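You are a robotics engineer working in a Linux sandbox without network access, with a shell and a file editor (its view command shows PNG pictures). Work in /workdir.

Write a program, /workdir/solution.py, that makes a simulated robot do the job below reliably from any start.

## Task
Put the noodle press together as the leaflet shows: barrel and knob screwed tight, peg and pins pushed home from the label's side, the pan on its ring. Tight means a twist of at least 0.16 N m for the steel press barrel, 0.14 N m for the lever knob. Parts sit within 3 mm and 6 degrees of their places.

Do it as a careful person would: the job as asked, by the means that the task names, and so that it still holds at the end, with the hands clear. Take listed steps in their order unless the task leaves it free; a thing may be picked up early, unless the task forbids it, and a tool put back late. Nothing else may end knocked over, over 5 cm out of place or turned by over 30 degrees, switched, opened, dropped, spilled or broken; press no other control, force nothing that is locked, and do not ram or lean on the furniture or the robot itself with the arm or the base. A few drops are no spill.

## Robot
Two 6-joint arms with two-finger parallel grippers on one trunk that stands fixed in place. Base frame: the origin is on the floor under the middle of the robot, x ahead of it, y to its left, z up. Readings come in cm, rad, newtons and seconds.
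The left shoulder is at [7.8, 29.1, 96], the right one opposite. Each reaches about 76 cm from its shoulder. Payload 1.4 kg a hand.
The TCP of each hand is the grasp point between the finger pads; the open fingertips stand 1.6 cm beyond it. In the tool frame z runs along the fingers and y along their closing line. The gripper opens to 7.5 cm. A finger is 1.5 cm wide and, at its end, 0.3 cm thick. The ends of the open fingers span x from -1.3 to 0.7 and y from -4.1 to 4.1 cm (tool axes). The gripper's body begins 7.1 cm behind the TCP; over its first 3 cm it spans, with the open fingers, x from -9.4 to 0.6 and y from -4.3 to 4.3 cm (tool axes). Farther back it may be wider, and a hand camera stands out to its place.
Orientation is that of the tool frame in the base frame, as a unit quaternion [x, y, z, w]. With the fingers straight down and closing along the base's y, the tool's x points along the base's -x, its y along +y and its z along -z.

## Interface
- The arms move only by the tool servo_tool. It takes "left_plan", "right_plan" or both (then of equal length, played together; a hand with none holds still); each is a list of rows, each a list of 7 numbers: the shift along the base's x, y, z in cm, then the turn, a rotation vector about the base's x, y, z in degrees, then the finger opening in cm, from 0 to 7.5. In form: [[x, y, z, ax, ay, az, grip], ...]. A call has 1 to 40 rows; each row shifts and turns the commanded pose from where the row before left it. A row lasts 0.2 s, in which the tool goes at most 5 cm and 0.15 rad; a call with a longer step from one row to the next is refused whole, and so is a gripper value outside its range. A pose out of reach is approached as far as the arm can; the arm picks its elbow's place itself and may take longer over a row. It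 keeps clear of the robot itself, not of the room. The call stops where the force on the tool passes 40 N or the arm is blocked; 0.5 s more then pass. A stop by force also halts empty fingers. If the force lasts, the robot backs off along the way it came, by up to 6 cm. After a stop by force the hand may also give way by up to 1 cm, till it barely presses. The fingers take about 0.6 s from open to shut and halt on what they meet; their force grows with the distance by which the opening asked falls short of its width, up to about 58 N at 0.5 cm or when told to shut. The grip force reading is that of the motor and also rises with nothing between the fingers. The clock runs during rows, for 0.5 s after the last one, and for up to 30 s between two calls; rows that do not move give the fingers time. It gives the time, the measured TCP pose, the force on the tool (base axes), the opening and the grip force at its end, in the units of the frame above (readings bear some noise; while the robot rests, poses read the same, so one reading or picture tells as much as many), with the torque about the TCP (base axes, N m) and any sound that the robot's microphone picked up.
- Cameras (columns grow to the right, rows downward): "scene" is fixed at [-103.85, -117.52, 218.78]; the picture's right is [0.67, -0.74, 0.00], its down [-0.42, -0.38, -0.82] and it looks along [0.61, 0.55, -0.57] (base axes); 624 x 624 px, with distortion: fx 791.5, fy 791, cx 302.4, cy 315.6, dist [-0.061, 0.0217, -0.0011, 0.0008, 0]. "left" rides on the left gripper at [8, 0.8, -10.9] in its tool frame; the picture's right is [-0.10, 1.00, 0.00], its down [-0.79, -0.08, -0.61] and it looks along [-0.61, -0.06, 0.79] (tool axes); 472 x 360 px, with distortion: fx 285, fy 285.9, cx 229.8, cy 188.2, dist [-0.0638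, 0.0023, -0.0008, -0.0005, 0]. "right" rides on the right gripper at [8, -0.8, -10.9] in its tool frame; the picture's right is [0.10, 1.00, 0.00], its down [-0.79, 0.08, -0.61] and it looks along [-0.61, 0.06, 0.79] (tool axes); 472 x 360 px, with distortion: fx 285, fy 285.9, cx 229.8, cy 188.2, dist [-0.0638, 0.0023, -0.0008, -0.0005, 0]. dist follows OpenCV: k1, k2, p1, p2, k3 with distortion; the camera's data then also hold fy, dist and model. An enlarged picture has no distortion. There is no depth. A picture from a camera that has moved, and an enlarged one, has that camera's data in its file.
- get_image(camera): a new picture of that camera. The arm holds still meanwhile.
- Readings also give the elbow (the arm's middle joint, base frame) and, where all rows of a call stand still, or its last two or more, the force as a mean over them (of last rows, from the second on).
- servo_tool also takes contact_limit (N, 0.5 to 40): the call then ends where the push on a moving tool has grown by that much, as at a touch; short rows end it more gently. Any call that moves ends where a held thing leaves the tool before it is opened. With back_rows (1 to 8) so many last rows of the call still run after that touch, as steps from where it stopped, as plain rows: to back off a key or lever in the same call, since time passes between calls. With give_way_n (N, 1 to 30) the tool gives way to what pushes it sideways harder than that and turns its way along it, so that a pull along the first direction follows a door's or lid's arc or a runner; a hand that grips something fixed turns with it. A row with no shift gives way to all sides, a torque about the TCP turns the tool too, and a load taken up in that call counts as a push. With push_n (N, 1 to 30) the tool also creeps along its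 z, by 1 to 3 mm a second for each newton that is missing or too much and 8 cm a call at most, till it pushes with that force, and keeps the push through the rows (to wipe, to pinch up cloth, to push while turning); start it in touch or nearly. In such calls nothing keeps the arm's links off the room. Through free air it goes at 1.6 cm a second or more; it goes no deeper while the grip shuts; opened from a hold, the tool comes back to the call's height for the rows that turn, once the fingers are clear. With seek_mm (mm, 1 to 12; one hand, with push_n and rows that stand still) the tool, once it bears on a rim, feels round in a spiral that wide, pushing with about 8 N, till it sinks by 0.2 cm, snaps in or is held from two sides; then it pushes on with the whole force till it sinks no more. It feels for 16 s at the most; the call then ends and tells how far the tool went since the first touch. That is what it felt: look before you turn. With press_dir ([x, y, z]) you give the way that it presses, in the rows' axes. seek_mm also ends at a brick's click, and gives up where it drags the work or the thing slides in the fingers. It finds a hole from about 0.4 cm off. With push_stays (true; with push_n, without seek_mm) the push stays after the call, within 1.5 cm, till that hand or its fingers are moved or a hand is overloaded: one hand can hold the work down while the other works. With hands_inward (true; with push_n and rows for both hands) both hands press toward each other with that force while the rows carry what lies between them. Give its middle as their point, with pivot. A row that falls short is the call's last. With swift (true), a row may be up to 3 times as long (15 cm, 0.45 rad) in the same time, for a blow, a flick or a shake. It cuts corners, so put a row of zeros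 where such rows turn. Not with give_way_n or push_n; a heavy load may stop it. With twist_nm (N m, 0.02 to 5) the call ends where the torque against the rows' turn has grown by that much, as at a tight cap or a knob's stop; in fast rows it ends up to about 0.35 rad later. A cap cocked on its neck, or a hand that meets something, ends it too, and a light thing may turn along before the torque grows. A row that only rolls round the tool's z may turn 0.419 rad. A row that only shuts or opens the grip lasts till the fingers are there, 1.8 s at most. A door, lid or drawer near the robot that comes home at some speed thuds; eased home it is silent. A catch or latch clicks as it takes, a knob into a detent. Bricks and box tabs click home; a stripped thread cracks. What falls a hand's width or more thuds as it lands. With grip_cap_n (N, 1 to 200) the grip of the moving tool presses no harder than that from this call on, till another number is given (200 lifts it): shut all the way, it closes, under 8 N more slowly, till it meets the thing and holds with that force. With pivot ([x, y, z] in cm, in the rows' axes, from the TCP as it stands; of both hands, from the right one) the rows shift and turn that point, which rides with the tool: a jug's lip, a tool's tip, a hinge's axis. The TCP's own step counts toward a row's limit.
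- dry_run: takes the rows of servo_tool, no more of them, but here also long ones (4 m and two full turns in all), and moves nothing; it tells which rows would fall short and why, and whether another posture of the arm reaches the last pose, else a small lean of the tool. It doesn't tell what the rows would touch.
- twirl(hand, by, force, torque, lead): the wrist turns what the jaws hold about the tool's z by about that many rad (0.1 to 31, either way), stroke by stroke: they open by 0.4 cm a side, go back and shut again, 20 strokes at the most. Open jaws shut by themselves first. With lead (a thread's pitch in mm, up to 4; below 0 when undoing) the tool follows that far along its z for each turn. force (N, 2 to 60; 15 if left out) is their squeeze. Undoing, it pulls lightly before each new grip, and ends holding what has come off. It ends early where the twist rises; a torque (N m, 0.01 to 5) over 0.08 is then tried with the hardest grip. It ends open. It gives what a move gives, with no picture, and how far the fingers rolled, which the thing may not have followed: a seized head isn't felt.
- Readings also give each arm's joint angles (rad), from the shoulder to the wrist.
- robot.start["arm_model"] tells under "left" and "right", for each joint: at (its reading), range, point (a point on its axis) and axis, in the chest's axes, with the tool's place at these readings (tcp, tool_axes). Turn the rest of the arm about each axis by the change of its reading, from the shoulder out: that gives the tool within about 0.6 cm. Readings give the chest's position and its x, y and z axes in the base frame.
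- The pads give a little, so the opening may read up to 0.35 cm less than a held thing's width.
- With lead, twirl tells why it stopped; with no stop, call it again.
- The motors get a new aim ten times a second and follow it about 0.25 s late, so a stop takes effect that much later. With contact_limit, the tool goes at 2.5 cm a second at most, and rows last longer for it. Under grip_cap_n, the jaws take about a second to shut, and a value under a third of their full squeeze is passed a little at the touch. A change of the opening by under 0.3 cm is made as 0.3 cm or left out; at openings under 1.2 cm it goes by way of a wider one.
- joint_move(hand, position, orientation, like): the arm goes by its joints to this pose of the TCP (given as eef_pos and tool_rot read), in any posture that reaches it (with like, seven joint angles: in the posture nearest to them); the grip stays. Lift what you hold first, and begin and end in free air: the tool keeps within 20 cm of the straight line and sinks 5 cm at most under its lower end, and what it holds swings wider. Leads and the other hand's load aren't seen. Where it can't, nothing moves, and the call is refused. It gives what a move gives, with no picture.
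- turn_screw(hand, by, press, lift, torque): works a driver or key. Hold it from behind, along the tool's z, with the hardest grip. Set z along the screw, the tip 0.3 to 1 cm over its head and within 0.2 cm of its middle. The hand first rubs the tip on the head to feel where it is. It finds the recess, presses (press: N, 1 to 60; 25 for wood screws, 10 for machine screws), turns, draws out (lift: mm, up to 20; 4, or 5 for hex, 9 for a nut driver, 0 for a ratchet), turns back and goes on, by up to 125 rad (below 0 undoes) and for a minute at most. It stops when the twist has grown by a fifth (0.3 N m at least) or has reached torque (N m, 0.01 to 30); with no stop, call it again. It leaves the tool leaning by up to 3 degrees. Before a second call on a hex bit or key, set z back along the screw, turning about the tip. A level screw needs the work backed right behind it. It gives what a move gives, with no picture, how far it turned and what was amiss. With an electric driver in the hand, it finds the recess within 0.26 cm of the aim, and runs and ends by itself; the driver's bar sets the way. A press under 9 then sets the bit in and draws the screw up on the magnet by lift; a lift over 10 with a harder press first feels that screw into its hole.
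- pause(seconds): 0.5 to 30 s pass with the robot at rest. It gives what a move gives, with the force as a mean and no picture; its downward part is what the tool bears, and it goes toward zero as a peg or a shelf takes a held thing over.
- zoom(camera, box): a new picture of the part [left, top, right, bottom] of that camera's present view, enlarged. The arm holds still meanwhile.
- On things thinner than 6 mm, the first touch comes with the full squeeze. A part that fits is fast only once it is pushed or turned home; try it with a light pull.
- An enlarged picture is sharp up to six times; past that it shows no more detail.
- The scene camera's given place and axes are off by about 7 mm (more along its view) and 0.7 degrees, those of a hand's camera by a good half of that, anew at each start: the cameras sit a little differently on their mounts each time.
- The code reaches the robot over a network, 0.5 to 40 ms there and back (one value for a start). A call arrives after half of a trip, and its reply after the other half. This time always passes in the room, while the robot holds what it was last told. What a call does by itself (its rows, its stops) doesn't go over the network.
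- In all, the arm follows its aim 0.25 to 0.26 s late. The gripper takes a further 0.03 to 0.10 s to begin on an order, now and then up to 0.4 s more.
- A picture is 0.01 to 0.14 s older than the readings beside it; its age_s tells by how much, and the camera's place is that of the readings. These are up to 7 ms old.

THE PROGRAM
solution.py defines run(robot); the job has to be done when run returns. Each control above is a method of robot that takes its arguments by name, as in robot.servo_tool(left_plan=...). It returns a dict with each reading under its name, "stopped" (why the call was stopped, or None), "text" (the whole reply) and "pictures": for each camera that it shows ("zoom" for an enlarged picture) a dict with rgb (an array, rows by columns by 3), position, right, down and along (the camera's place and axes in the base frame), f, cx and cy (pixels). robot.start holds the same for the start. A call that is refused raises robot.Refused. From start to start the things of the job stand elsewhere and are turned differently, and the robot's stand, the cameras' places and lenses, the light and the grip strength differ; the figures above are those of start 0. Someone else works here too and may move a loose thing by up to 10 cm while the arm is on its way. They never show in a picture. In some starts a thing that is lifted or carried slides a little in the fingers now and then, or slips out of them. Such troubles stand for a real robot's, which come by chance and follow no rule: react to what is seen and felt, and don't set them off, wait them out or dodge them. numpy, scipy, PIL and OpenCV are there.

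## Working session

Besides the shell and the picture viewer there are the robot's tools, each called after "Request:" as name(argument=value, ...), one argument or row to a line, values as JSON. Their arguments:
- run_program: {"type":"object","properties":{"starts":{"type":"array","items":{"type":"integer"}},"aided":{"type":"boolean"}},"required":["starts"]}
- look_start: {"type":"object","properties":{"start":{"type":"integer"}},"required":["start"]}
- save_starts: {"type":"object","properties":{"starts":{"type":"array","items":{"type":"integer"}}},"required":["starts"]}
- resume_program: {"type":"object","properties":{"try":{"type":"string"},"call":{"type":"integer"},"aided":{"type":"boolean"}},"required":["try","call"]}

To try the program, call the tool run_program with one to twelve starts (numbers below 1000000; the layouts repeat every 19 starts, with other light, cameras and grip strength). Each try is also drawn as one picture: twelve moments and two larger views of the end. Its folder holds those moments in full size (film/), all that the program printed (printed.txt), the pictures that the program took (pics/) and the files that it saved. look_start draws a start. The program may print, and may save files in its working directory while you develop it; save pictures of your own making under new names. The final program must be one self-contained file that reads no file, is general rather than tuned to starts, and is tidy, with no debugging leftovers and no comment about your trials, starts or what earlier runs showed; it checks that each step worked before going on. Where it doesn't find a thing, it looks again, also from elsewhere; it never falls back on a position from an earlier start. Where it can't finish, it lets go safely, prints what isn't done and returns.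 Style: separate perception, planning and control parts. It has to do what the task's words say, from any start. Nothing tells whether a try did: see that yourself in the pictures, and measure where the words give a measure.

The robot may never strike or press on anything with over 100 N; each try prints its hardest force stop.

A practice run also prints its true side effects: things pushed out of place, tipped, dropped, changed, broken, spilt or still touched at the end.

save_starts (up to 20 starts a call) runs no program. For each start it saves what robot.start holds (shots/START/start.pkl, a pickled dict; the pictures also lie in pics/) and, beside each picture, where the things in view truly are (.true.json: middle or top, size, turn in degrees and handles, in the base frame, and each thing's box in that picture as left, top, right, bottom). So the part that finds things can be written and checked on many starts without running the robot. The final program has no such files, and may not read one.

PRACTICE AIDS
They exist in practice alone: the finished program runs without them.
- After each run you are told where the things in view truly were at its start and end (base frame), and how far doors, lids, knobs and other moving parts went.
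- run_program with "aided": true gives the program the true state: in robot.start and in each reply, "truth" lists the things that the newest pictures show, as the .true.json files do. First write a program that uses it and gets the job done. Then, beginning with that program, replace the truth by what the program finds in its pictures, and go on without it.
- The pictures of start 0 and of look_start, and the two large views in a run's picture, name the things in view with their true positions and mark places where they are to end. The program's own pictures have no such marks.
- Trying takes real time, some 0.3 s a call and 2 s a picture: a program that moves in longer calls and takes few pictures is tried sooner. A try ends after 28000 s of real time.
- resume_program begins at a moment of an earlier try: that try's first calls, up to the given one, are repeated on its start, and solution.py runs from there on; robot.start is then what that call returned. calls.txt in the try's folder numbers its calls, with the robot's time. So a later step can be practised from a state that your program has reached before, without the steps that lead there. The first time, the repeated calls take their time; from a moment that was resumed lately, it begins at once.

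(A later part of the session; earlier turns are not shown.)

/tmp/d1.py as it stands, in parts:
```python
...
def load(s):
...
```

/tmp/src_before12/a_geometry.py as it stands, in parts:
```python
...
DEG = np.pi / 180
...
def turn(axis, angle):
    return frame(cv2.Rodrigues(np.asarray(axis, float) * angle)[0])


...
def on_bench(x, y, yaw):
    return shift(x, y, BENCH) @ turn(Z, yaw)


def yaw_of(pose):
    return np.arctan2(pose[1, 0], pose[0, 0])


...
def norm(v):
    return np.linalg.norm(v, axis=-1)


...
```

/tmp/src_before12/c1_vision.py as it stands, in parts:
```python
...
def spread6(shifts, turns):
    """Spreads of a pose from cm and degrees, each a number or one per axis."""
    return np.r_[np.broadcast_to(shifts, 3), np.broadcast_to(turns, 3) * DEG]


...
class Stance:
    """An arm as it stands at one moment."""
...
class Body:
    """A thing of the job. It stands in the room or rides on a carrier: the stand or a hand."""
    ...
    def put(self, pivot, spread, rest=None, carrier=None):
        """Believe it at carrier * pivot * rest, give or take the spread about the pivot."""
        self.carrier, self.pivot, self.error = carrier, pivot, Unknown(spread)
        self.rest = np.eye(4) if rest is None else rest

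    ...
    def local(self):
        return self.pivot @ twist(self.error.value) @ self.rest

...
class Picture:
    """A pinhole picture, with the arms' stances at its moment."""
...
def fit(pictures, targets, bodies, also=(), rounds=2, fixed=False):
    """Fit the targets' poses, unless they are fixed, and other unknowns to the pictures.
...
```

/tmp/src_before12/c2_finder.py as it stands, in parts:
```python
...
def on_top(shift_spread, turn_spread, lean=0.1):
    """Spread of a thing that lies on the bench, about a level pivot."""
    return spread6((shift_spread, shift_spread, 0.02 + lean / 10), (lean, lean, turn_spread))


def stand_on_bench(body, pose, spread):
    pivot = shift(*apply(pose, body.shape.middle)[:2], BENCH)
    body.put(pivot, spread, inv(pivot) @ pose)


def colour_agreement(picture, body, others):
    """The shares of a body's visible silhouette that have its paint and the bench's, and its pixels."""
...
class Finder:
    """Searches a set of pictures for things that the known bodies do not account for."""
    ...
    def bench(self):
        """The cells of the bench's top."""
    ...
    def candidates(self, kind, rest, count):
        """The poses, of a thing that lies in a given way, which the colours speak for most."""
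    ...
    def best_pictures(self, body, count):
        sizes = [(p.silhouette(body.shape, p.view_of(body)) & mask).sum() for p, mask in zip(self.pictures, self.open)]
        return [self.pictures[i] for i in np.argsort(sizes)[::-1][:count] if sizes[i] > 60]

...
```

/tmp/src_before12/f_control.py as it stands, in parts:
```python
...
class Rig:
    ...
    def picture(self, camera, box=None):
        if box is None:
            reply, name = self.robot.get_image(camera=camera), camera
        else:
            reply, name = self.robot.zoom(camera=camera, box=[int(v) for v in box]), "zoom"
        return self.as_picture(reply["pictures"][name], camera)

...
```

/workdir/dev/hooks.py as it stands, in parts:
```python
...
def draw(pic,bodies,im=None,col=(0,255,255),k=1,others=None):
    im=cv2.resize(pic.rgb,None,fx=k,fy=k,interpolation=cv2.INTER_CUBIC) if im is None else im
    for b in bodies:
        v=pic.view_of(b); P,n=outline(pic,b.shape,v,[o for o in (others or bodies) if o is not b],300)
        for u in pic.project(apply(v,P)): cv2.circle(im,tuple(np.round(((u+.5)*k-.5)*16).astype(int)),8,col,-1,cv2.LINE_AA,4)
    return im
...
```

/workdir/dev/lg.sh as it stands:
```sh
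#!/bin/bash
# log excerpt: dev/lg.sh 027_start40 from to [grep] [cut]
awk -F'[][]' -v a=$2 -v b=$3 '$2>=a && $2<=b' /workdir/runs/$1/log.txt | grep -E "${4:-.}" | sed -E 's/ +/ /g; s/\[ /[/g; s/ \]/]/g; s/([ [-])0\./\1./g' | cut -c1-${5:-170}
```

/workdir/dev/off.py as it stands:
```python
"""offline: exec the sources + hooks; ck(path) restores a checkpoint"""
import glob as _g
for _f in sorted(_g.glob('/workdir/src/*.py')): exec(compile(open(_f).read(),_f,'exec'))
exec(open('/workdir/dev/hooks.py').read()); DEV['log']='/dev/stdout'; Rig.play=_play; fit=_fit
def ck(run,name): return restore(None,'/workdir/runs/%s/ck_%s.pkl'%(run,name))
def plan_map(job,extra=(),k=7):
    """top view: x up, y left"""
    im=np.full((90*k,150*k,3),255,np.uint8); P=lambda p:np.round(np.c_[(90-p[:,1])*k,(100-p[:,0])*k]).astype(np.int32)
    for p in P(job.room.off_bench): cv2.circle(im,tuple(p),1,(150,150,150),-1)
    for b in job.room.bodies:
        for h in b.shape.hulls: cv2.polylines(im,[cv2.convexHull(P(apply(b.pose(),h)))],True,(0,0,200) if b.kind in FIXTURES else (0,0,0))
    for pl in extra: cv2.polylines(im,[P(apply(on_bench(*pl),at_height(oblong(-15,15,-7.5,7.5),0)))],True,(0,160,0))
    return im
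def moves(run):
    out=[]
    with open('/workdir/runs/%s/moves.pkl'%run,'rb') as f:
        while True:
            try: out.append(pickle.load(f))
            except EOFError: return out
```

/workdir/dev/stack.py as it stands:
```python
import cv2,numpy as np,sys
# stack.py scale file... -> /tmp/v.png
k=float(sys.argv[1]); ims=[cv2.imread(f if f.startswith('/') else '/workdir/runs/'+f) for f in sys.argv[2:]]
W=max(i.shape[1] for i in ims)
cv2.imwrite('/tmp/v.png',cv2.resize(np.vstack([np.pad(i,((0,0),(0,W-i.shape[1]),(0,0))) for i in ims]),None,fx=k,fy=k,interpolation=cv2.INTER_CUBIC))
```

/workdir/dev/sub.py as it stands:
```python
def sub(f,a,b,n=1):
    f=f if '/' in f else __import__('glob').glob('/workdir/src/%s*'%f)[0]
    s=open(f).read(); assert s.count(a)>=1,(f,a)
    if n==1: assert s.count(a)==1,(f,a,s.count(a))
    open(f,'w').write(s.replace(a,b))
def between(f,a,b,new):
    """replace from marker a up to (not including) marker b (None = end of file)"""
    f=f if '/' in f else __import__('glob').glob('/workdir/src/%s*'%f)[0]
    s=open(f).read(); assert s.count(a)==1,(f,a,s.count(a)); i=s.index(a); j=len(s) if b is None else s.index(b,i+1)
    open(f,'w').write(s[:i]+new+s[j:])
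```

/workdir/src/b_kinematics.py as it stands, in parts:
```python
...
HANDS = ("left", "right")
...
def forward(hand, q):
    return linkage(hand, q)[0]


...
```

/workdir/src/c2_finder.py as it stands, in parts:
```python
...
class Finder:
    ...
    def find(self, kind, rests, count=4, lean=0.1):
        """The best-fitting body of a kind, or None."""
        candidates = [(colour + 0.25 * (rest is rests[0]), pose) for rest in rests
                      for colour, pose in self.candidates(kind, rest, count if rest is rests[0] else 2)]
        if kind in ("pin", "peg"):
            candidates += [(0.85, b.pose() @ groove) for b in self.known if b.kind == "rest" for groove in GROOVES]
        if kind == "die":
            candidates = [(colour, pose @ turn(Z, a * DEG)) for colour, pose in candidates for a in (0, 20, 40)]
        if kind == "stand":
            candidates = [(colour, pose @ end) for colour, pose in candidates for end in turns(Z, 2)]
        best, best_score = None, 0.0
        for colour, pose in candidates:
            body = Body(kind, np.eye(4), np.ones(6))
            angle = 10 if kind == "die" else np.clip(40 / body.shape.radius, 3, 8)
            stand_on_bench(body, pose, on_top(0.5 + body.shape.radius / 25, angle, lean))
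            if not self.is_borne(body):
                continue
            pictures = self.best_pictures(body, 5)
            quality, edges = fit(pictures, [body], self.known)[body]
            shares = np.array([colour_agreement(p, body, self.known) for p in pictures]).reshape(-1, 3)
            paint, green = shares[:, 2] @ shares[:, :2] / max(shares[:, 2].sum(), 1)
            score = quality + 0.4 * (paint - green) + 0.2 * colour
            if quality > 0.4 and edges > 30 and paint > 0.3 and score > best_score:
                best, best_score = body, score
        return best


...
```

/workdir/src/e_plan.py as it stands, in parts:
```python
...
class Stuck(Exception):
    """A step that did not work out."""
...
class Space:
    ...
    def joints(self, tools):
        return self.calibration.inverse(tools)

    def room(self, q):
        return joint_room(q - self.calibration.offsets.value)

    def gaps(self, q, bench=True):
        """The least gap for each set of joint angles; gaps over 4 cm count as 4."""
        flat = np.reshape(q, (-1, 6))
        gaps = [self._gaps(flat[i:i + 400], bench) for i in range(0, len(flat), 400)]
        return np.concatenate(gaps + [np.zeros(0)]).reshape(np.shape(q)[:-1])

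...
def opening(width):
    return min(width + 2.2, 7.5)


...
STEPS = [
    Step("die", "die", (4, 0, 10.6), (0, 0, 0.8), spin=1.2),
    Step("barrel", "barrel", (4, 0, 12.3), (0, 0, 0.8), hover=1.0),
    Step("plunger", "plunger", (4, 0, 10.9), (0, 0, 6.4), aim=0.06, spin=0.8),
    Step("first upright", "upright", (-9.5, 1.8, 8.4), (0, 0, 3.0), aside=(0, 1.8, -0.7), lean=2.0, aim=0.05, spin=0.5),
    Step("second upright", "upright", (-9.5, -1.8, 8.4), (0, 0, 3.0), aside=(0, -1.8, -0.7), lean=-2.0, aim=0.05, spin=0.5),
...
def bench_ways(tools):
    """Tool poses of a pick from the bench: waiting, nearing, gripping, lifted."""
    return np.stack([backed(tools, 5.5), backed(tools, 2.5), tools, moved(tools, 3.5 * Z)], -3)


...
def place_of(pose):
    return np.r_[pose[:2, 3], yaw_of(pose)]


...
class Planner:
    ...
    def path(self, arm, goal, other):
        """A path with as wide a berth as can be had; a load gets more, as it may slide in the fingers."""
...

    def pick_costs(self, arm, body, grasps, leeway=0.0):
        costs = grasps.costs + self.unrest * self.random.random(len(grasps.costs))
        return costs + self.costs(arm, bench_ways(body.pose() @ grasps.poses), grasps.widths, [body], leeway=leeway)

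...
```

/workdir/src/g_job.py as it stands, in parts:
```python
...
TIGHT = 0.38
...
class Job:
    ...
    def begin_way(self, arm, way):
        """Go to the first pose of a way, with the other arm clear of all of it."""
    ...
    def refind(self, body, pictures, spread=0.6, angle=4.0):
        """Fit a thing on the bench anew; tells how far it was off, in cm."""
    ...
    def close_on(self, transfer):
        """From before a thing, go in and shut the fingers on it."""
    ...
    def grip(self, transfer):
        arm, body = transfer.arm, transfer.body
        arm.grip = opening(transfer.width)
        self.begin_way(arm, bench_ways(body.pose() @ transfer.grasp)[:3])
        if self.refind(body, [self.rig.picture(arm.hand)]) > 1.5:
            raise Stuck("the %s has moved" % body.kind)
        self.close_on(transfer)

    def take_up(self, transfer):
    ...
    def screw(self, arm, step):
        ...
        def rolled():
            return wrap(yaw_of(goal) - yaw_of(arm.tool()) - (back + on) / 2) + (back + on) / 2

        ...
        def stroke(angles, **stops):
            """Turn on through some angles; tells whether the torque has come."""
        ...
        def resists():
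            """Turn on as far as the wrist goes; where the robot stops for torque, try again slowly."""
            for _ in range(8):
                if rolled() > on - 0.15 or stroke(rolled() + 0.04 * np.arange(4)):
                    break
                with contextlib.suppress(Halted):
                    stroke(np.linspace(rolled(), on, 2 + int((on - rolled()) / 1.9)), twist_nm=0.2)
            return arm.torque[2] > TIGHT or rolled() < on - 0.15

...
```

```bash
cd /workdir && cat >> dev/off.py <<'EOF'
def pictures_of(run,job,first,last):
    """Pictures of a run rebuilt with a checkpoint's calibration: {call: Picture}"""
    d='/workdir/runs/'+run
    calls=[int(l.split()[0]) for l in open(d+'/calls.txt') if l.split()[-1] in('get_image','zoom')]
    fs=sorted((f for f in _g.glob(d+'/pics/*.png') if int(os.path.basename(f).split('_')[0])>0),key=lambda f:int(os.path.basename(f).split('_')[0]))
    ms=moves(run); out={}
    for c,f in zip(calls,fs):
        if not first<=c<=last: continue
        data=json.load(open(f[:-4]+'.json')); data['rgb']=cv2.imread(f)[...,::-1]; st={}; reads={}
        for h,a in job.arms.items():
            m=[m for m in ms if m['hand']==h and m['call']<c]
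            m=m[-1] if m else dict([m for m in ms if m['hand']==h][0],width=7.5); 
            read=m['read'] if m['call']<c else m['read0']; reads[h]=read
            st[h]=Stance(a.calibration,read,np.clip(2*(m['aims'][-1]-read-m['bias'])/m['friction'],-1,1),m['width'])
        h=min(HANDS,key=lambda h:norm((forward(h,reads[h])@job.arms[h].camera)[:3,3]-data['position']))
        out[c]=Picture(data,h,st,job.arms[h].calibration.mount,forward(h,reads[h]))
    return out
EOF
cat > /tmp/a1.py <<'EOF'
exec(open('/workdir/dev/off.py').read())
job=ck('039_start71','cal'); P=pictures_of('039_start71',job,0,71); ps=list(P.values())
f=Finder(ps,job.room.bodies,job.room.top)
ims=[]
for colour,pose in f.candidates('leaflet',np.eye(4),4):
    body=Body('leaflet',np.eye(4),np.ones(6)); stand_on_bench(body,pose,on_top(.5+body.shape.radius/25,3,.1))
    pics=f.best_pictures(body,5); r=fit(pics,[body],f.known)[body]
    sh=np.array([colour_agreement(p,body,f.known) for p in pics]); print(colour,place_of(pose),place_of(body.pose()),r,sh[:,2]@sh[:,:2]/sh[:,2].sum())
    if not ims: ims=[draw(p,[body],others=f.known) for p in pics]
print(job.room.bench.max(0))
cv2.imwrite('/tmp/v.png',np.vstack([np.hstack(ims[:2]),np.hstack(ims[2:4])])[...,::-1])
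EOF
python3 /tmp/a1.py; grep -ho "'leaflet', array([^)]*)" runs/03[59]*/log.txt
```

```text
0.2887367904186249 [76.   27.   -1.57] [76.09 26.43 -1.59] (0.7979352408409777, 445) [0.18 0.01]
0.21977728605270386 [82.   32.   -0.93] [80.97 27.49 -1.04] (0.24737256309067407, 447) [0.17 0.03]
0.1914009153842926 [82.   37.   -1.98] [77.91 37.35 -1.99] (0.2593851778902239, 519) [0.17 0.05]
0.16040007770061493 [85.   48.   -2.15] [81.54 50.92 -1.96] (0.2158191764122524, 426) [0.16 0.2 ]
[87.  90.5]
'leaflet', array([78.93, 12.57, -1.62])
'leaflet', array([84.58, 18.55, -1.51])
'leaflet', array([82.15,  6.63, -1.59])
'leaflet', array([84.66, 24.43, -1.62])
'leaflet', array([76.25,  6.61, -1.57])
'leaflet', array([83.82, 19.82, -1.5 ])
'leaflet', array([73.43, 18.83, -1.52])
'leaflet', array([81.64, 25.22, -1.57])
'leaflet', array([79.38, 34.23, -1.57])
'leaflet', array([87.17, 27.59, -1.56])
'leaflet', array([73.35, 17.48, -1.61])
'leaflet', array([76.18, 13.18, -1.56])
'leaflet', array([80.32,  8.71, -1.63])
'leaflet', array([74.31, 30.32, -1.66])
'leaflet', array([75.86, 14.67, -1.51])
'leaflet', array([81.79, 18.16, -1.55])
'leaflet', array([79.29,  7.12, -1.59])
'leaflet', array([80.94, 18.89, -1.58])
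'leaflet', array([78.9 , 12.21, -1.63])
'leaflet', array([84.88, 17.66, -1.52])
'leaflet', array([81.82,  6.51, -1.59])
'leaflet', array([84.62, 24.45, -1.62])
'leaflet', array([76.3 ,  6.37, -1.58])
```

View /tmp/v.png

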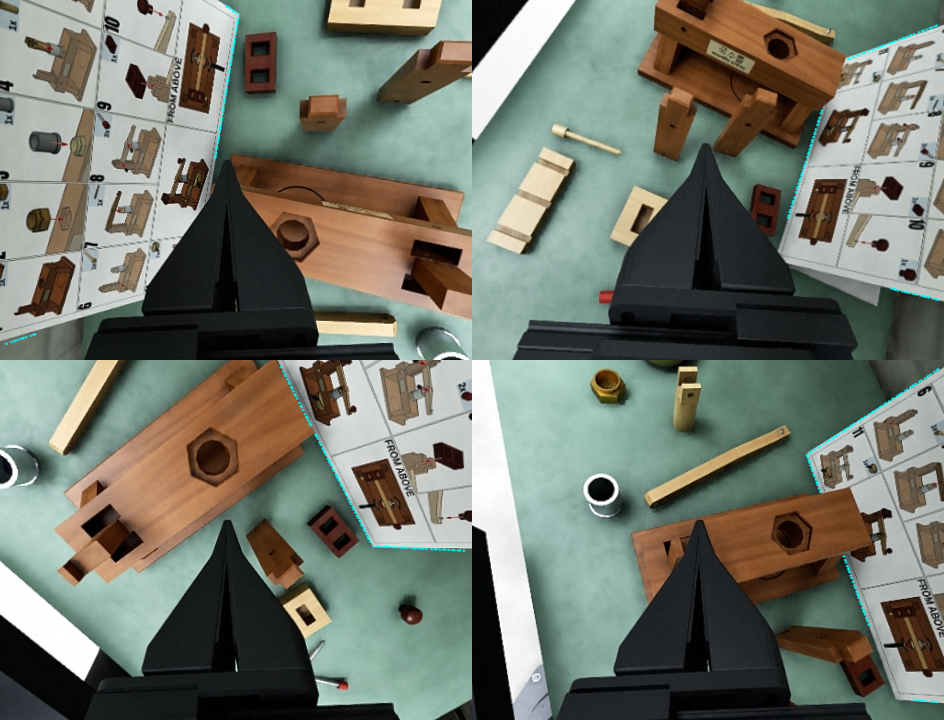

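```bash
cd /workdir && sed -n 165,200p src/c1_vision.py; cat > /tmp/a2.py <<'EOF'
exec(open('/workdir/dev/off.py').read())
import sys
for run in sorted(os.path.basename(r) for r in _g.glob('/workdir/runs/03[59]_*')):
    job=ck(run,'cal'); ps=list(pictures_of(run,job,0,75).values())
    L=[b for b in job.room.bodies if b.kind=='leaflet'] or [Body('leaflet',on_bench(76.09,26.43,-1.59),np.ones(6))]
    out=[]
    for b in L+[b for b in job.room.bodies if b.kind!='leaflet']:
        sh=np.array([colour_agreement(p,b,job.room.bodies) for p in ps]); sh=sh[np.argsort(-sh[:,2])[:5]]
        out.append('%s %.2f'%(b.kind[:4],sh[:,2]@sh[:,0]/sh[:,2].sum()))
    print(run[4:],' '.join(o for o in out if float(o[-4:])<.62).replace('0.','.'))
EOF
python3 /tmp/a2.py
```

```text
    def paints(self):
        """How much each pixel looks like each paint, judged against the bench's green."""
        if self._paints is None:
            logs = np.log(cv2.GaussianBlur(self.rgb.astype(np.float32), (0, 0), 0.9) + 8)
            chroma, light = logs[..., ::2] - logs[..., 1:2], logs.mean(-1)
            greenish = (chroma[..., 0] < -0.09) & (chroma[..., 1] < -0.02) & (light > 3.9)
            bench = np.median(chroma[greenish], 0) if greenish.sum() > 3000 else np.float32([-0.21, -0.21])
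            a, b = np.moveaxis(chroma - bench - 0.21, -1, 0)
            hue, depth = np.arctan2(b, a) / np.float32(DEG), np.hypot(a, b)
            paints = {name: np.clip((depth - least) / 0.07, 0, 1) * np.exp(-0.5 * (wrap(hue - mean, 360) / spread) ** 4)
                      for name, (mean, spread, least) in HUES.items()}
            paints["grey"] = np.clip((0.17 - depth) / 0.07, 0, 1)
            usual = cv2.blur(paints["green"] * light, (61, 61)) / (cv2.blur(paints["green"], (61, 61)) + 1e-4)
            odd = np.clip((np.abs(light - usual) - 0.12) / 0.4, 0, 1)
            paints["steel"] = np.maximum(np.minimum(paints["green"] + paints["grey"], 1) * odd, 0.7 * paints["grey"])
            self._paints = {name: (255 * np.clip(p, 0, 1)).astype(np.uint8) for name, p in paints.items()}
        return self._paints

    def silhouette(self, shape, view, grow=0):
        mask = np.zeros(self.rgb.shape[:2], np.uint8)
        for hull in shape.hulls:
            seen = apply(view, hull)
            if seen[:, 2].max() > 2:
                seen[:, 2] = np.maximum(seen[:, 2], 1.0)
                cv2.fillConvexPoly(mask, cv2.convexHull(np.round(self.project(seen)).astype(np.int32)), 1)
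        return cv2.dilate(mask, np.ones((2 * grow + 1,) * 2, np.uint8)) > 0

    def open_view(self, bodies, grow=2):
        """The pixels that show neither the robot nor any of the given bodies."""
        back = inv(self.pose())
        covered = self.silhouette(self.gripper, back @ self.stance.pose(), 5).astype(np.uint8)
        for centres, radii in [s.balls() for s in self.stances.values() if s is not self.stance]:
            for centre, radius in zip(apply(back, centres), radii):
                if centre[2] > max(radius, 0.5 * norm(centre[:2])):
                    size = 1.25 * (radius + 0.3) * self.focal[0] * norm(centre) / centre[2] ** 2
                    cv2.circle(covered, tuple(int(v) for v in self.project(centre)), int(size), 1, -1)
start57 
start58 pin .61 pin .58
start59 pin .57
start60 knob .56
start61 bloc .60 knob .59 barr .41
start62 bloc .61
start63 knob .60 pin .56
start64 leaf .38
start65 bloc .51 rest .60
start66 knob .58 pin .54 pin .61 barr .51
start67 
start68 leaf .61 barr .54
start69 leaf .51 barr .56
start70 leaf .61 pin .61
start71 leaf .18 knob .52 pin .57 pin .53 barr .55
start72 
start73 knob .58 peg .56
start74 knob .59 pin .61 pin .55 barr .58
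start75 leaf .58 pin .56 pin .54
start76 leaf .61 bloc .56
start77 pin .60 pin .51
start78 pin .61
start79 
start80 barr .45
```

```bash
cd /workdir && cat > /tmp/e1.py <<'EOF'
exec(open('dev/sub.py').read())
sub('c2', '''edges > 30 and paint > 0.3 and score > best_score:''', '''edges > 30 and paint > min(0.3, 1.5 - 2 * quality) and score > best_score:''')
sub('g_job', '''                with contextlib.suppress(Halted):
                    stroke(np.linspace(rolled(), on, 2 + int((on - rolled()) / 1.9)), twist_nm=0.2)
''', '''                if arm.torque[2] < 0.6 * TIGHT:
                    with contextlib.suppress(Halted):
                        stroke(np.linspace(rolled(), on, 2 + int((on - rolled()) / 1.9)), twist_nm=0.2)
''')
sub('g_job', '''        arm.grip = opening(transfer.width)
        self.begin_way(arm, bench_ways(body.pose() @ transfer.grasp)[:3])
        if self.refind(body, [self.rig.picture(arm.hand)]) > 1.5:
            raise Stuck("the %s has moved" % body.kind)
        self.close_on(transfer)
''', '''        arm.grip, needed = opening(transfer.width), min(self.planner.clearance(transfer) - 0.3, 0.4)
        self.begin_way(arm, bench_ways(body.pose() @ transfer.grasp)[:3])
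        if self.refind(body, [self.rig.picture(arm.hand)]) > 1.5 or not self.planner.clearance(transfer) > needed:
            raise Stuck("the %s has moved" % body.kind)
        self.close_on(transfer)
''')
sub('e_plan', '''    def pick_costs(self''', '''    def clearance(self, transfer):
        """How near the arm comes to other things as it takes a part from where that is now believed to be."""
        space = self.space(transfer.arm, opening(transfer.width), [transfer.body])
        return space.gaps(space.joints(bench_ways(transfer.body.pose() @ transfer.grasp)[1:3]), bench=False).min()

    def pick_costs(self''')
EOF
python3 /tmp/e1.py; bash dev/lg.sh 039_start80 300 680 'inspect|inserted|TROU|miss|stirred|measure|push' 220 | sed 's/stand \[.*slack[^]]*\]//' | awk '/inspect plunger/ || $1>"[562"' | head -70
```

```text
[325] inspect plunger .5 [-.03 -.22 -.35] [7.81 .04 .02]
[328] inspect plunger .67 [-.04 .02 -.] [.69 .33 .26]
[562] measure [(0.66, 905), (0.73, 163)]  guides [. . .]
[562] inspect peg .73 [-.01 . -.01] [-.01 -. .15]
[577] measure [(0.71, 239), (0.58, 607), (0.68, 392), (0.76, 645)]  guides [-.03 .16 .03]
[586] measure [(0.69, 446), (0.58, 1220), (0.64, 435), (0.74, 1279)]  guides [.1 .24 .02]
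[588] miss [.01 -.02 -.] [-.58 .01 .09] line [-.07 .05 -1.] 1 .45
[594] push .0 at [.16 -.05 1.74] [.03 -.05 -.04] F [-5.06 2.66 2.7]
[595] push .0 at [.09 -.05 .53] [-.14 .08 .11] F [-.73 .32 1.5]
[596] push .0 at [.08 -.05 -.32] [.05 -.23 .] F [.31 2.7 1.1]
[596] inserted lever's end True True short by -.32
[604] measure [(0.64, 448), (0.63, 726), (0.76, 1871)]  guides [.06 .01 .01]
[604] miss [-.02 -.04 .] [-.13 -.18 -.04] line [.03 -.02 -1.] 1 .81
[609] stirred .0 [.32 .2 2.6]
[609] inserted lever False False short by 2.6
[616] measure [(0.7, 468), (0.68, 725), (0.78, 993)]  guides [.04 .05 .02]
[624] measure [(0.69, 953), (0.6, 1392), (0.78, 1976)]  guides [.06 .06 .05]
[626] miss [.07 -.03 .] [-.11 .23 .41] line [.02 -.02 -1.] 1 1.02
[632] stirred .05 [.44 -.05 2.55]
[633] stirred .11 [.48 -.06 2.49]
[633] inserted lever False False short by 2.49
[641] measure [(0.68, 623), (0.66, 538), (0.74, 942)]  guides [.02 -.01 .03]
[648] measure [(0.68, 1226), (0.63, 1072), (0.75, 1899)]  guides [.01 . .03]
[648] miss [.02 -.01 .] [-.8 -.07 .07] line [.03 -.02 -1.] 1 .51
[654] stirred .03 [.46 .23 2.57]
[654] inserted lever False False short by 2.57
[661] measure [(0.7, 396), (0.66, 619), (0.79, 1095)]  guides [.02 .06 .02]
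[666] measure [(0.69, 791), (0.66, 1275), (0.77, 2188)]  guides [.05 .06 .02]
[667] miss [-.03 -.03 -.] [-.57 .73 -.11] line [.03 -.02 -1.] 1 .74
[673] stirred .01 [.31 .02 2.59]
[673] inserted lever False False short by 2.59
[680] measure [(0.64, 389), (0.63, 547), (0.73, 1139)]  guides [-.01 .06 .04]
```

```bash
cd /workdir && bash dev/lg.sh 039_start80 285 335 '' 200 | grep -v set_aim | sed 's/stand \[.*part/part/;s/slack.*//' | head -50; python3 dev/stack.py 0.8 039_start80/fit_0328_plunger.jpg 039_start80/fit_0604_lever.jpg
```

```text
[286] measure [(0.7, 960), (0.71, 1292)] part [-. .01 .09 . -. -.03] 
[286] inspect barrel .71 [-.01 .01 .09] [.1 -.11 -.]
[286] CHECKPOINT barrel real 533 s
[286] fetch plunger left 1.39 [-.34 . -.94] eye 90
[289] refind plunger .62 207 [-.01 -.25 -.04 .]
[292] grip plunger left 3.46 [-. -.04 -.03 . . -.]
[293] line up plunger .66
[299] hold plunger .61 .33 [.09 -.01 -.3 -. . .] down [.34 . .94]
[299] measure [(0.71, 479), (0.72, 745)] part [-.07 -.01 .11 . -. .] 
[305] measure [(0.71, 949), (0.71, 1590)] part [-. . -.01 . -. -.] 
[306] miss [-.03 -.05 .] [.03 .13 .05] line [.12 -.1 -.99] 1 .99
[307] feel -.08 -.0 [.03 .01 6.48]
[308] feel -.02 .14 [-. .02 6.42]
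[309] feel .02 .31 [-.01 .02 6.38]
[310] stirred .4 [-.03 -.04 6.]
[311] stirred .79 [.01 -.01 5.61]
[312] push .0 at [-.03 -.01 4.76] [.2 .16 .07] F [-3.2 2.93 2.89]
[313] push 1.0 at [-.01 . 3.61] [.11 .12 -.21] F [-.7 -.8 4.4]
[314] push .5 at [-.01 -. 2.32] [.02 -. -.22] F [-1.81 -.85 4.19]
[315] push .0 at [-.05 .01 1.2] [.08 .25 -.12] F [-.61 -.61 3.2]
[316] push .0 at [-.01 .01 .21] [.07 .24 -.12] F [-1.28 -1.63 4.09]
[317] push .3 at [-.03 .02 .14] [.06 .22 .03] F [1.01 .85 6.01]
[318] push 4.0 at [.01 .01 .11] [.1 .1 -.15] F [1.17 .99 9.11]
[318] inserted plunger True True short by .11
[325] measure [(0.71, 658), (0.5, 887)] part [-.03 .48 -.42 .14 . .] 
[325] inspect plunger .5 [-.03 -.22 -.35] [7.81 .04 .02]
[328] measure [(0.73, 1138), (0.67, 1325)] part [-.07 .09 -.12 .01 .01 .] 
[328] inspect plunger .67 [-.04 .02 -.] [.69 .33 .26]
[328] CHECKPOINT plunger real 618 s
[328] relay upright right [33. -1. 1.52] 3.04 .0
[331] refind upright .81 238 [-.08 -.07 .01 .01]
[334] grip upright right 1.57 [-.07 .11 -. .01 . .]
```

View /tmp/v.png

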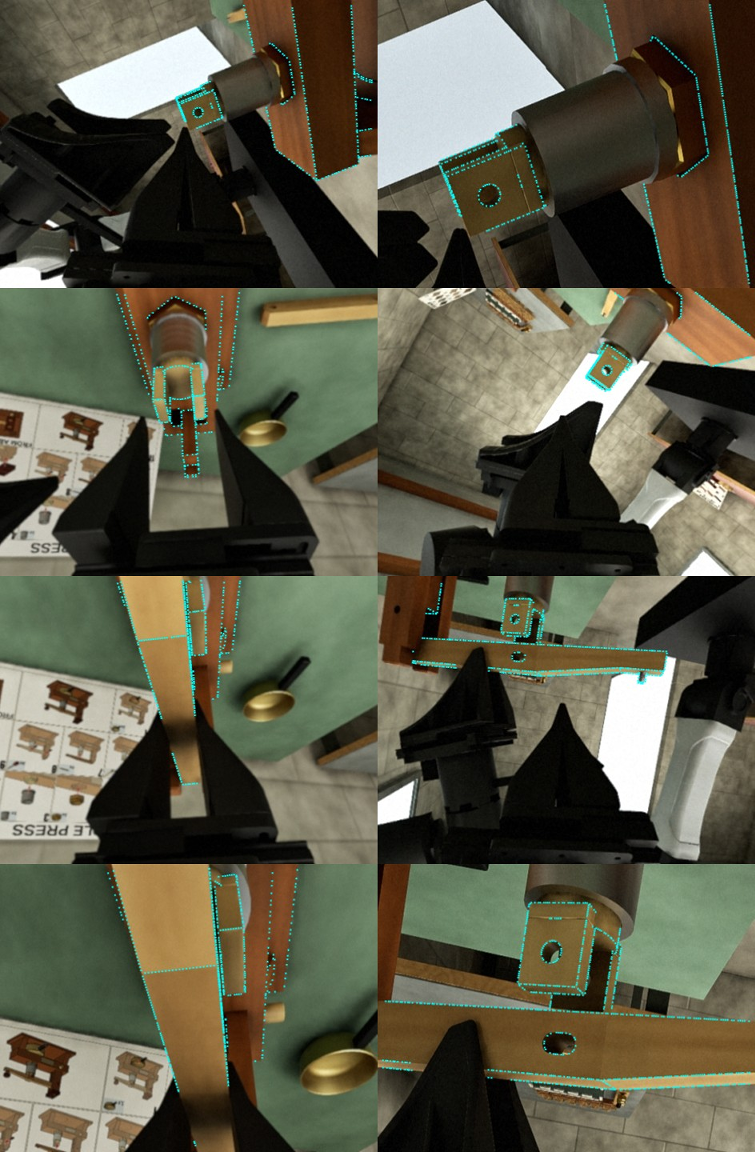

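```bash
cd /workdir && sed -n 330,412p src/c1_vision.py; cat > /tmp/a3.py <<'EOF'
exec(open('/workdir/dev/off.py').read())
import sys
def yaws(run,ckn,first,last):
    job=ck(run,ckn); P=pictures_of(run,job,first,last); cs=sorted(P); groups=[]
    for c in cs:
        if groups and c==groups[-1][-1]+1: groups[-1].append(c)
        else: groups.append([c])
    st=job.room.stand; pl=job.room.seated['plunger']; seat=STEPS[2].seat; p0=st.pose(); out=[]
    for g in groups:
        if len(g)<4: continue
        ps=[P[c] for c in g if P[c].camera=='right']; res=[]
        for a in (-15,-7,0,7,15):
            stand_on_bench(st,on_bench(*place_of(p0)),spread6((.5,.5,.3),(.5,.5,1.5)))
            pl.put(seat@turn(Z,a*DEG),spread6(.06,(.3,.3,4)),carrier=st)
            r=fit(ps,[st,pl],job.room.bodies); res.append((round(r[pl][0],2),round(yaw_of(pl.local())/DEG,1),round(r[st][0],2)))
        out.append('%d:%s'%(g[-1],max(res)[1]) if max(res)[0]>.55 else '')
    print(run,' '.join(out))
yaws('039_start80','peg',320,1000)
EOF
python3 /tmp/a3.py
```

```text
        self.quality = self.agreement(self.view)

    def agreement(self, view=None):
        """The share of the edges in view that the picture bears out, 0 to 1."""
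        view = self.picture.view_of(self.body) if view is None else view
        misses = self.places - edge_gradients(self.picture, view, self.points, self.normals)[0]
        return float((self.weights * np.exp(-0.5 * (misses / 1.3) ** 2)).mean())


class Adjustment:
    """Least squares over some unknowns, from any number of matches."""

    def __init__(self, unknowns):
        self.unknowns = list(dict.fromkeys(unknowns))
        ends = np.cumsum([len(u.value) for u in self.unknowns])
        self.starts = {u: end - len(u.value) for u, end in zip(self.unknowns, ends)}
        self.prior = np.concatenate([u.spread for u in self.unknowns]) ** -2.0
        self.covariance = np.diag(1 / self.prior)

    def effect(self, picture, body):
        """The body's view, the columns that bear on it, and their effect as twists of the body."""
        view = picture.view_of(body)
        back, columns, twists = inv(view), [], []
        involved = picture.unknowns + body.unknowns + [u for c in body.chain(picture) for u in c.unknowns]
        for unknown in dict.fromkeys(involved):
            for i in range(len(unknown.value) if unknown in self.starts else 0):
                unknown.value[i] += 1e-5
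                d = (back @ picture.view_of(body)) * 1e5
                unknown.value[i] -= 1e-5
                columns.append(self.starts[unknown] + i)
                twists.append([d[0, 3], d[1, 3], d[2, 3], d[2, 1], d[0, 2], d[1, 0]])
        return view, np.array(columns, int), np.array(twists).reshape(-1, 6).T

    def match(self, picture, body, bodies, inflate=1.0):
        _, columns, effect = self.effect(picture, body)
        covariance = effect @ self.covariance[np.ix_(columns, columns)] @ effect.T
        return Match(picture, body, covariance * inflate ** 2, [b for b in bodies if b is not body])

    def solve(self, matches, tolerances=(20, 6, 2.5, 1.2, 1.0), rounds=2):
        for _ in range(rounds):
            terms = []
            for m in matches:
                view, columns, effect = self.effect(m.picture, m.body)
                places, gradients = edge_gradients(m.picture, view, m.points, m.normals)
                terms.append((columns, gradients @ effect, m.places - places, m.weights * min(1.0, 100 / m.count)))
            values = np.concatenate([u.value for u in self.unknowns])
            step = np.zeros(len(values))
            for tolerance in tolerances:
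                information, pull = np.diag(self.prior), -self.prior * values
                for columns, gradients, misses, weights in terms:
                    weights = weights / (1 + ((misses - gradients @ step[columns]) / tolerance) ** 2) ** 1.5
                    information[np.ix_(columns, columns)] += gradients.T @ (gradients * weights[:, None])
                    pull[columns] += gradients.T @ (weights * misses)
                step = np.linalg.solve(information, pull)
            for unknown, start in self.starts.items():
                unknown.value += step[start:start + len(unknown.value)]
            tolerances = tolerances[-3:]
        self.covariance = np.linalg.inv(information)


def fit(pictures, targets, bodies, also=(), rounds=2, fixed=False):
    """Fit the targets' poses, unless they are fixed, and other unknowns to the pictures.

    Gives each target's quality of fit and number of edge points."""
    adjustment = Adjustment([b.error for b in targets if not fixed] + list(also))
    trials = [adjustment.match(p, b, bodies) for b, p in itertools.product(targets, pictures) if not p.enlarged]
    pairs = [(m.body, m.picture) for m in sorted(trials, key=lambda m: -m.quality ** 2 * m.count)]
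    matches = []
    for body, picture in pairs + [(b, p) for b, p in itertools.product(targets, pictures) if p.enlarged]:
        match = adjustment.match(picture, body, bodies, 1.5 if matches else 1.0)
        if match.quality > 0.25:
            matches.append(match)
            adjustment.solve(matches, rounds=1)
    for _ in range(rounds - 1):
        matches = [adjustment.match(p, b, bodies, 3.0) for p in pictures for b in targets]
        matches = [m for m in matches if m.count]
        adjustment.solve([m for m in matches if m.quality > 0.2])
    result = {}
    for body in targets:
        own = [m for m in matches if m.body is body]
        count = sum(m.count for m in own)
        result[body] = (sum(m.agreement() * m.count for m in own) / max(count, 1), count)
    return result
039_start80 325:0.2    426:1.0 438:1.0 456:1.0 490:0.6 497:0.6 507:0.5   577:-0.2  604:2.8 616:1.0 624:1.2   661:1.5 666:1.4  686:2.1 701:2.0 707:2.1 723:2.8 735:2.9 750:2.8 757:2.7 768:3.4   799:2.8 811:3.2 816:3.1 829:3.3 837:3.2 850:2.8 858:2.9 870:4.3 876:3.3 889:2.9 898:3.0   932:5.0 938:4.8 953:5.4 982:5.4 992:5.9
```

```bash
cd /workdir; cat > dev/att.py <<'EOF'
"""attempts per step"""
import sys,glob,re,collections
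names=['die','barrel','plunger','first upright','second upright','peg',"lever's end",'lever','pivot pin','fork pin','head block','knob']
print('start',*[n[:3]+n[-1] for n in names])
for f in sorted(glob.glob('/workdir/runs/%s_*/log.txt'%sys.argv[1])):
    c=collections.Counter(re.findall(r'inserted (.*?) (?:True|False)',open(f).read()))
    print(f.split('start')[1].split('/')[0].ljust(5),*[str(c[n] or '-').center(4) for n in names])
EOF
python3 dev/att.py 039; cat dev/ups2.py; python3 dev/ups2.py 039 'head' | cut -c1-170
```

```text
start diee barl plur firt sect pegg levd levr pivn forn heak knob
69     1    1    1    1    1    1    1    2    1    1    1    1  
70     1    1    1    1    1    1    1    5    1    1    1    1  
71     1    1    1    1    -    -    -    -    -    -    -    -  
72     1    1    1    1    1    1    1    1    1    1    1    1  
73     1    1    1    1    2    1    1    1    1    1    1    1  
74     1    1    1    1    1    1    1    1    1    1    1    1  
75     1    1    1    3    2    1    1    1    1    1    2    1  
76     1    1    1    1    1    1    1    1    1    1    1    1  
77     1    1    2    1    1    1    1    3    1    1    1    1  
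78     1    1    1    1    1    2    1    1    1    1    13   1  
79     2    1    7    1    1    1    1    1    1    1    1    1  
80     1    1    1    1    1    1    9    72   -    -    -    -  
import re,glob,sys
import numpy as np
num=lambda s:[float(x) for x in re.findall(r'-?\d+\.?\d*(?:e-?\d+)?',s)]
for d in sorted(glob.glob('/workdir/runs/%s_start*'%sys.argv[1])):
    on=False
    for l in open(d+'/log.txt'):
        m=re.search(r'fetch (.*?) (left|right) \S+ (\[.*\])',l)
        if m:
            on=re.search(sys.argv[2],m[1])
            if on: print(d[-2:],m[1][:6],m[2][0],re.sub(r' +',' ',m[3]))
        if not on: continue
        w=l.split()
        if len(w)<3: continue
        if w[1]=='miss': miss=num(l)[1:]; feel=[]; push=None; st=None
        if w[1]=='feel': feel.append(num(l)[1:])
        if w[1]=='stirred': st=num(l)[1:]
        if w[1] in('push','seen'): push=num(l)[1:]
        if w[1]=='inserted':
            f=lambda v:' '.join('%3d'%round(100*x) for x in v)
            rim=min(feel,key=lambda v:abs(v[0]+.12)) if feel else [0]*5
            print('   ',w[-5][0]+w[-4][0],'ang',' '.join('%4.1f'%-x for x in miss[3:6]),'|rim',f(rim[2:]),'|end',f(feel[-1][2:]) if feel else '','|st '+f(st[1:]) if st else '','|in '+f(push[1:4])+' '+' '.join('%4.1f'%x for x in push[4:7]) if push else '')
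        if w[1]=='CHECKPOINT': on=False
69 head b l [ 0. 0.77 -0.64]
    TT ang -0.3 -0.4  0.2 |rim   1  -5 214 |end  -6  -6 154  |in   6   4  -4  0.1 -0.1  0.2
70 head b l [ 0. -0.64 -0.77]
    TT ang  0.3 -0.4 -0.1 |rim   5   3 211 |end  -4   7 108  |in  -6   1  -1 -0.0  0.5  0.0
72 head b l [ 0. -0.77 -0.64]
    TT ang -0.2 -0.1  0.1 |rim   1  -7 219 |end  -2  -2 152  |in   1   5  -2  0.2  0.2  0.0
73 head b l [ 0. -0.77 -0.64]
    TT ang  0.2 -0.2  0.3 |rim  11  -1 223 |end  -4   1 135  |in  -5   9   5  0.2  0.1  0.1
74 head b l [ 0. -0.77 -0.64]
    TT ang -0.3 -0.1 -0.1 |rim -10   5 215 |end  -9  20 162 |st   0  13  65 |in   2  -5  -4  0.1  0.3  0.2
75 head b l [ 0. -0.77 -0.64]
    FF ang  0.8 -0.7  0.1 |rim -12  -5 185 |end -18  -9 177 |st -20 -14 175 
    TT ang  0.7  0.0  0.4 |rim   7  -4 243 |end  -1  -3 154  |in  -3   5  -5  0.5 -0.4  0.4
76 head b l [ 0. -0.77 -0.64]
    TT ang -0.1  0.4 -0.2 |rim   6  -1 207 |end   0   2 169 |st  10  16 113 |in   5  -6  -7 -0.1  0.1  0.2
77 head b l [ 0. 0.73 -0.69]
    TT ang -0.3 -0.4  0.2 |rim  31  -4 214 |end   2   6 170 |st  17   3  61 |in   1  -1  -2  0.0  0.2  0.1
78 head b l [ 0. -0.77 -0.64]
    FF ang  0.2 -0.3 -0.3 |rim  -7  -3 218 |end -12   0 194 |st -18 -18 169 
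    FF ang  0.4  0.4 -0.1 |rim -17   6 201 |end -16  13 199 |st -12  20 201 
    FF ang  0.1 -1.2  0.3 |rim   3   2 208 |end   5   7 206 |st -15  20 208 
    FF ang  0.5  0.0  0.1 |rim   7   1 211 |end  -1   1 189 |st -23 -13 158 
    FF ang  0.2  0.6 -0.2 |rim   2   7 211 |end   7  20 201 |st  -7  15 202 
    FF ang  0.6 -0.2  0.0 |rim  12   2 202 |end  10  -2 201 |st  -7  -7 178 
    FF ang  0.6  0.2 -0.1 |rim  -5   6 225 |end  -5   7 193 |st -18  -9 173 
    FF ang -0.3 -0.4  0.4 |rim   4  -6 214 |end  -3 -10 188 |st -11  -9 185 
    FF ang -0.1 -0.5 -0.1 |rim   1   3 199 |end  -1   4 196 |st -13  -9 177 
    FF ang  0.4 -0.3  0.0 |rim  -2  -5 210 |end  -6   2 194 |st -18  12 179 
    FF ang -0.0  0.1 -0.0 |rim   0   5 202 |end   0   6 201 |st  -4  17 201 
    FF ang -0.1  0.2 -0.0 |rim  -2  -9 211 |end -20  -7 172 |st -25 -18 165 
    TT ang  0.6  0.1 -0.2 |rim   1  -1 194 |end  -7   2 172 |st  -6  -3  71 |in -10  -5  -2  0.1  0.5  0.1
79 head b l [ 0. -0.77 -0.64]
    TT ang -0.1  0.2 -0.1 |rim  -1  -3 204 |end  -6  -2 112  |in  -9  15   1  0.6  0.4 -0.1
```

```bash
cd /workdir && bash dev/lg.sh 039_start78 900 1180 'measure|hold|inspect|SLID' 220 | sed 's/stand \[.*part/part/' | cut -c1-190 | tail -32 | head -20; ls runs/039_start78 | grep head | tr '\n' ' '
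```

```text
[971] measure [(0.67, 181), (0.65, 452), (0.59, 686), (0.63, 953)] part [.05 .07 -.09 -.02 . -.01] slack [.01 .04 .01 -. .01 -.] guides [-.01 .07 -.]
[977] measure [(0.68, 361), (0.64, 868), (0.56, 1397), (0.63, 1920)] part [-.01 .01 .03 -. -. -.] slack [-.05 .08 .05 -. .01 -.] guides [-.03 .04 -.]
[990] hold head .6 .08 [-.03 -.03 .05 -. -. -.] down [.8 .02 .6]
[990] measure [(0.66, 171), (0.62, 514), (0.55, 754), (0.65, 992)] part [.02 .09 -.05 -.02 -. -.01] slack [.02 .06 .05 -.01 -. .] guides [.02 .07 -.]
[996] measure [(0.66, 343), (0.62, 1033), (0.54, 1504), (0.62, 1996)] part [-.01 . -. -. . -.] slack [.03 .08 .01 -. . -.] guides [-.01 .04 -.]
[1009] hold head .58 .07 [-.02 -. .05 . . .01] down [.81 .01 .58]
[1009] measure [(0.62, 174), (0.63, 579), (0.57, 832), (0.64, 1006)] part [.02 .07 -.05 -.02 -. -.01] slack [.02 -.02 .13 -.02 . .] guides [.08 .15 -.]
[1017] measure [(0.64, 373), (0.63, 1141), (0.56, 1652), (0.63, 2021)] part [-. -. .01 -. . -.] slack [-. -.06 .09 -.02 .01 -.] guides [.07 .11 .01]
[1032] hold head .55 .53 [.01 -.21 . .06 .01 .04] down [.8 .02 .59]
[1032] measure [(0.63, 205), (0.66, 513), (0.55, 812), (0.63, 993)] part [-.02 .12 -. -.03 -. -.02] slack [-.01 -.01 -.02 -.02 -. -.] guides [.02 .09 -.]
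[1039] measure [(0.64, 414), (0.65, 1010), (0.54, 1564), (0.63, 1978)] part [.01 .02 . -.01 . -.01] slack [-.02 -.06 .05 -.01 -. -.] guides [-.02 .06 -.01]
[1056] hold head .64 .2 [.01 .05 -.11 -. -.02 -.] down [.8 .02 .59]
[1056] measure [(0.6, 220), (0.64, 607), (0.59, 864), (0.66, 969)] part [.02 .05 .07 -.01 .02 -.01] slack [.04 -.16 .16 -.01 -.01 .01] guides [.07 .14 -.01]
[1063] measure [(0.6, 440), (0.64, 1137), (0.57, 1641), (0.64, 1951)] part [.01 -.01 -.01 -. . -.] slack [.05 -.09 .16 -.01 -. .] guides [.08 .1 -.]
[1077] hold head .59 .3 [-.09 -.01 -.1 .01 -.03 -.] down [.8 .02 .6]
[1077] measure [(0.65, 165), (0.62, 485), (0.57, 856), (0.65, 988)] part [.08 -.01 .07 -.01 .03 .] slack [.01 -.17 .31 -.01 -. .] guides [.12 .16 -.]
[1087] hold head .61 .06 [-.02 -.01 .03 . . .01] down [.8 .02 .6]
[1087] measure [(0.62, 180), (0.6, 670), (0.52, 829), (0.65, 981)] part [-.03 .02 .02 -. -.01 -.] slack [-.01 -.14 .08 -.02 -. .] guides [.01 .13 -.]
[1092] measure [(0.63, 361), (0.62, 1132), (0.54, 1591), (0.66, 1860)] part [.02 -. -.01 . . -.] slack [.12 -.07 .09 -.01 -. -.] guides [.02 .1 .]
[1104] hold head .54 .55 [-.13 .13 .42 -.02 .01 -.02] down [.8 .02 .6]
ck_head_block.pkl fit_0875_head.jpg fit_0891_head.jpg fit_0895_head.jpg fit_0906_head.jpg fit_0911_head.jpg fit_0928_head.jpg fit_0933_head.jpg fit_0949_head.jpg fit_0957_head.jpg fit_0971_head.jpg fit_0977_head.jpg fit_0990_head.jpg fit_0996_head.jpg fit_1009_head.jpg fit_1017_head.jpg fit_1032_head.jpg fit_1039_head.jpg fit_1056_head.jpg fit_1063_head.jpg fit_1077_head.jpg fit_1087_head.jpg fit_1092_head.jpg fit_1104_head.jpg fit_1113_head.jpg fit_1119_head.jpg fit_1134_head.jpg fit_1141_head.jpg fit_1155_head.jpg fit_1161_head.jpg fit_1174_head.jpg fit_1179_head.jpg fit_1193_head.jpg 
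```

```bash
cd /workdir && python3 dev/stack.py 1.0 039_start78/fit_0911_head.jpg 039_start78/fit_1017_head.jpg
```

```text
(no output)
```

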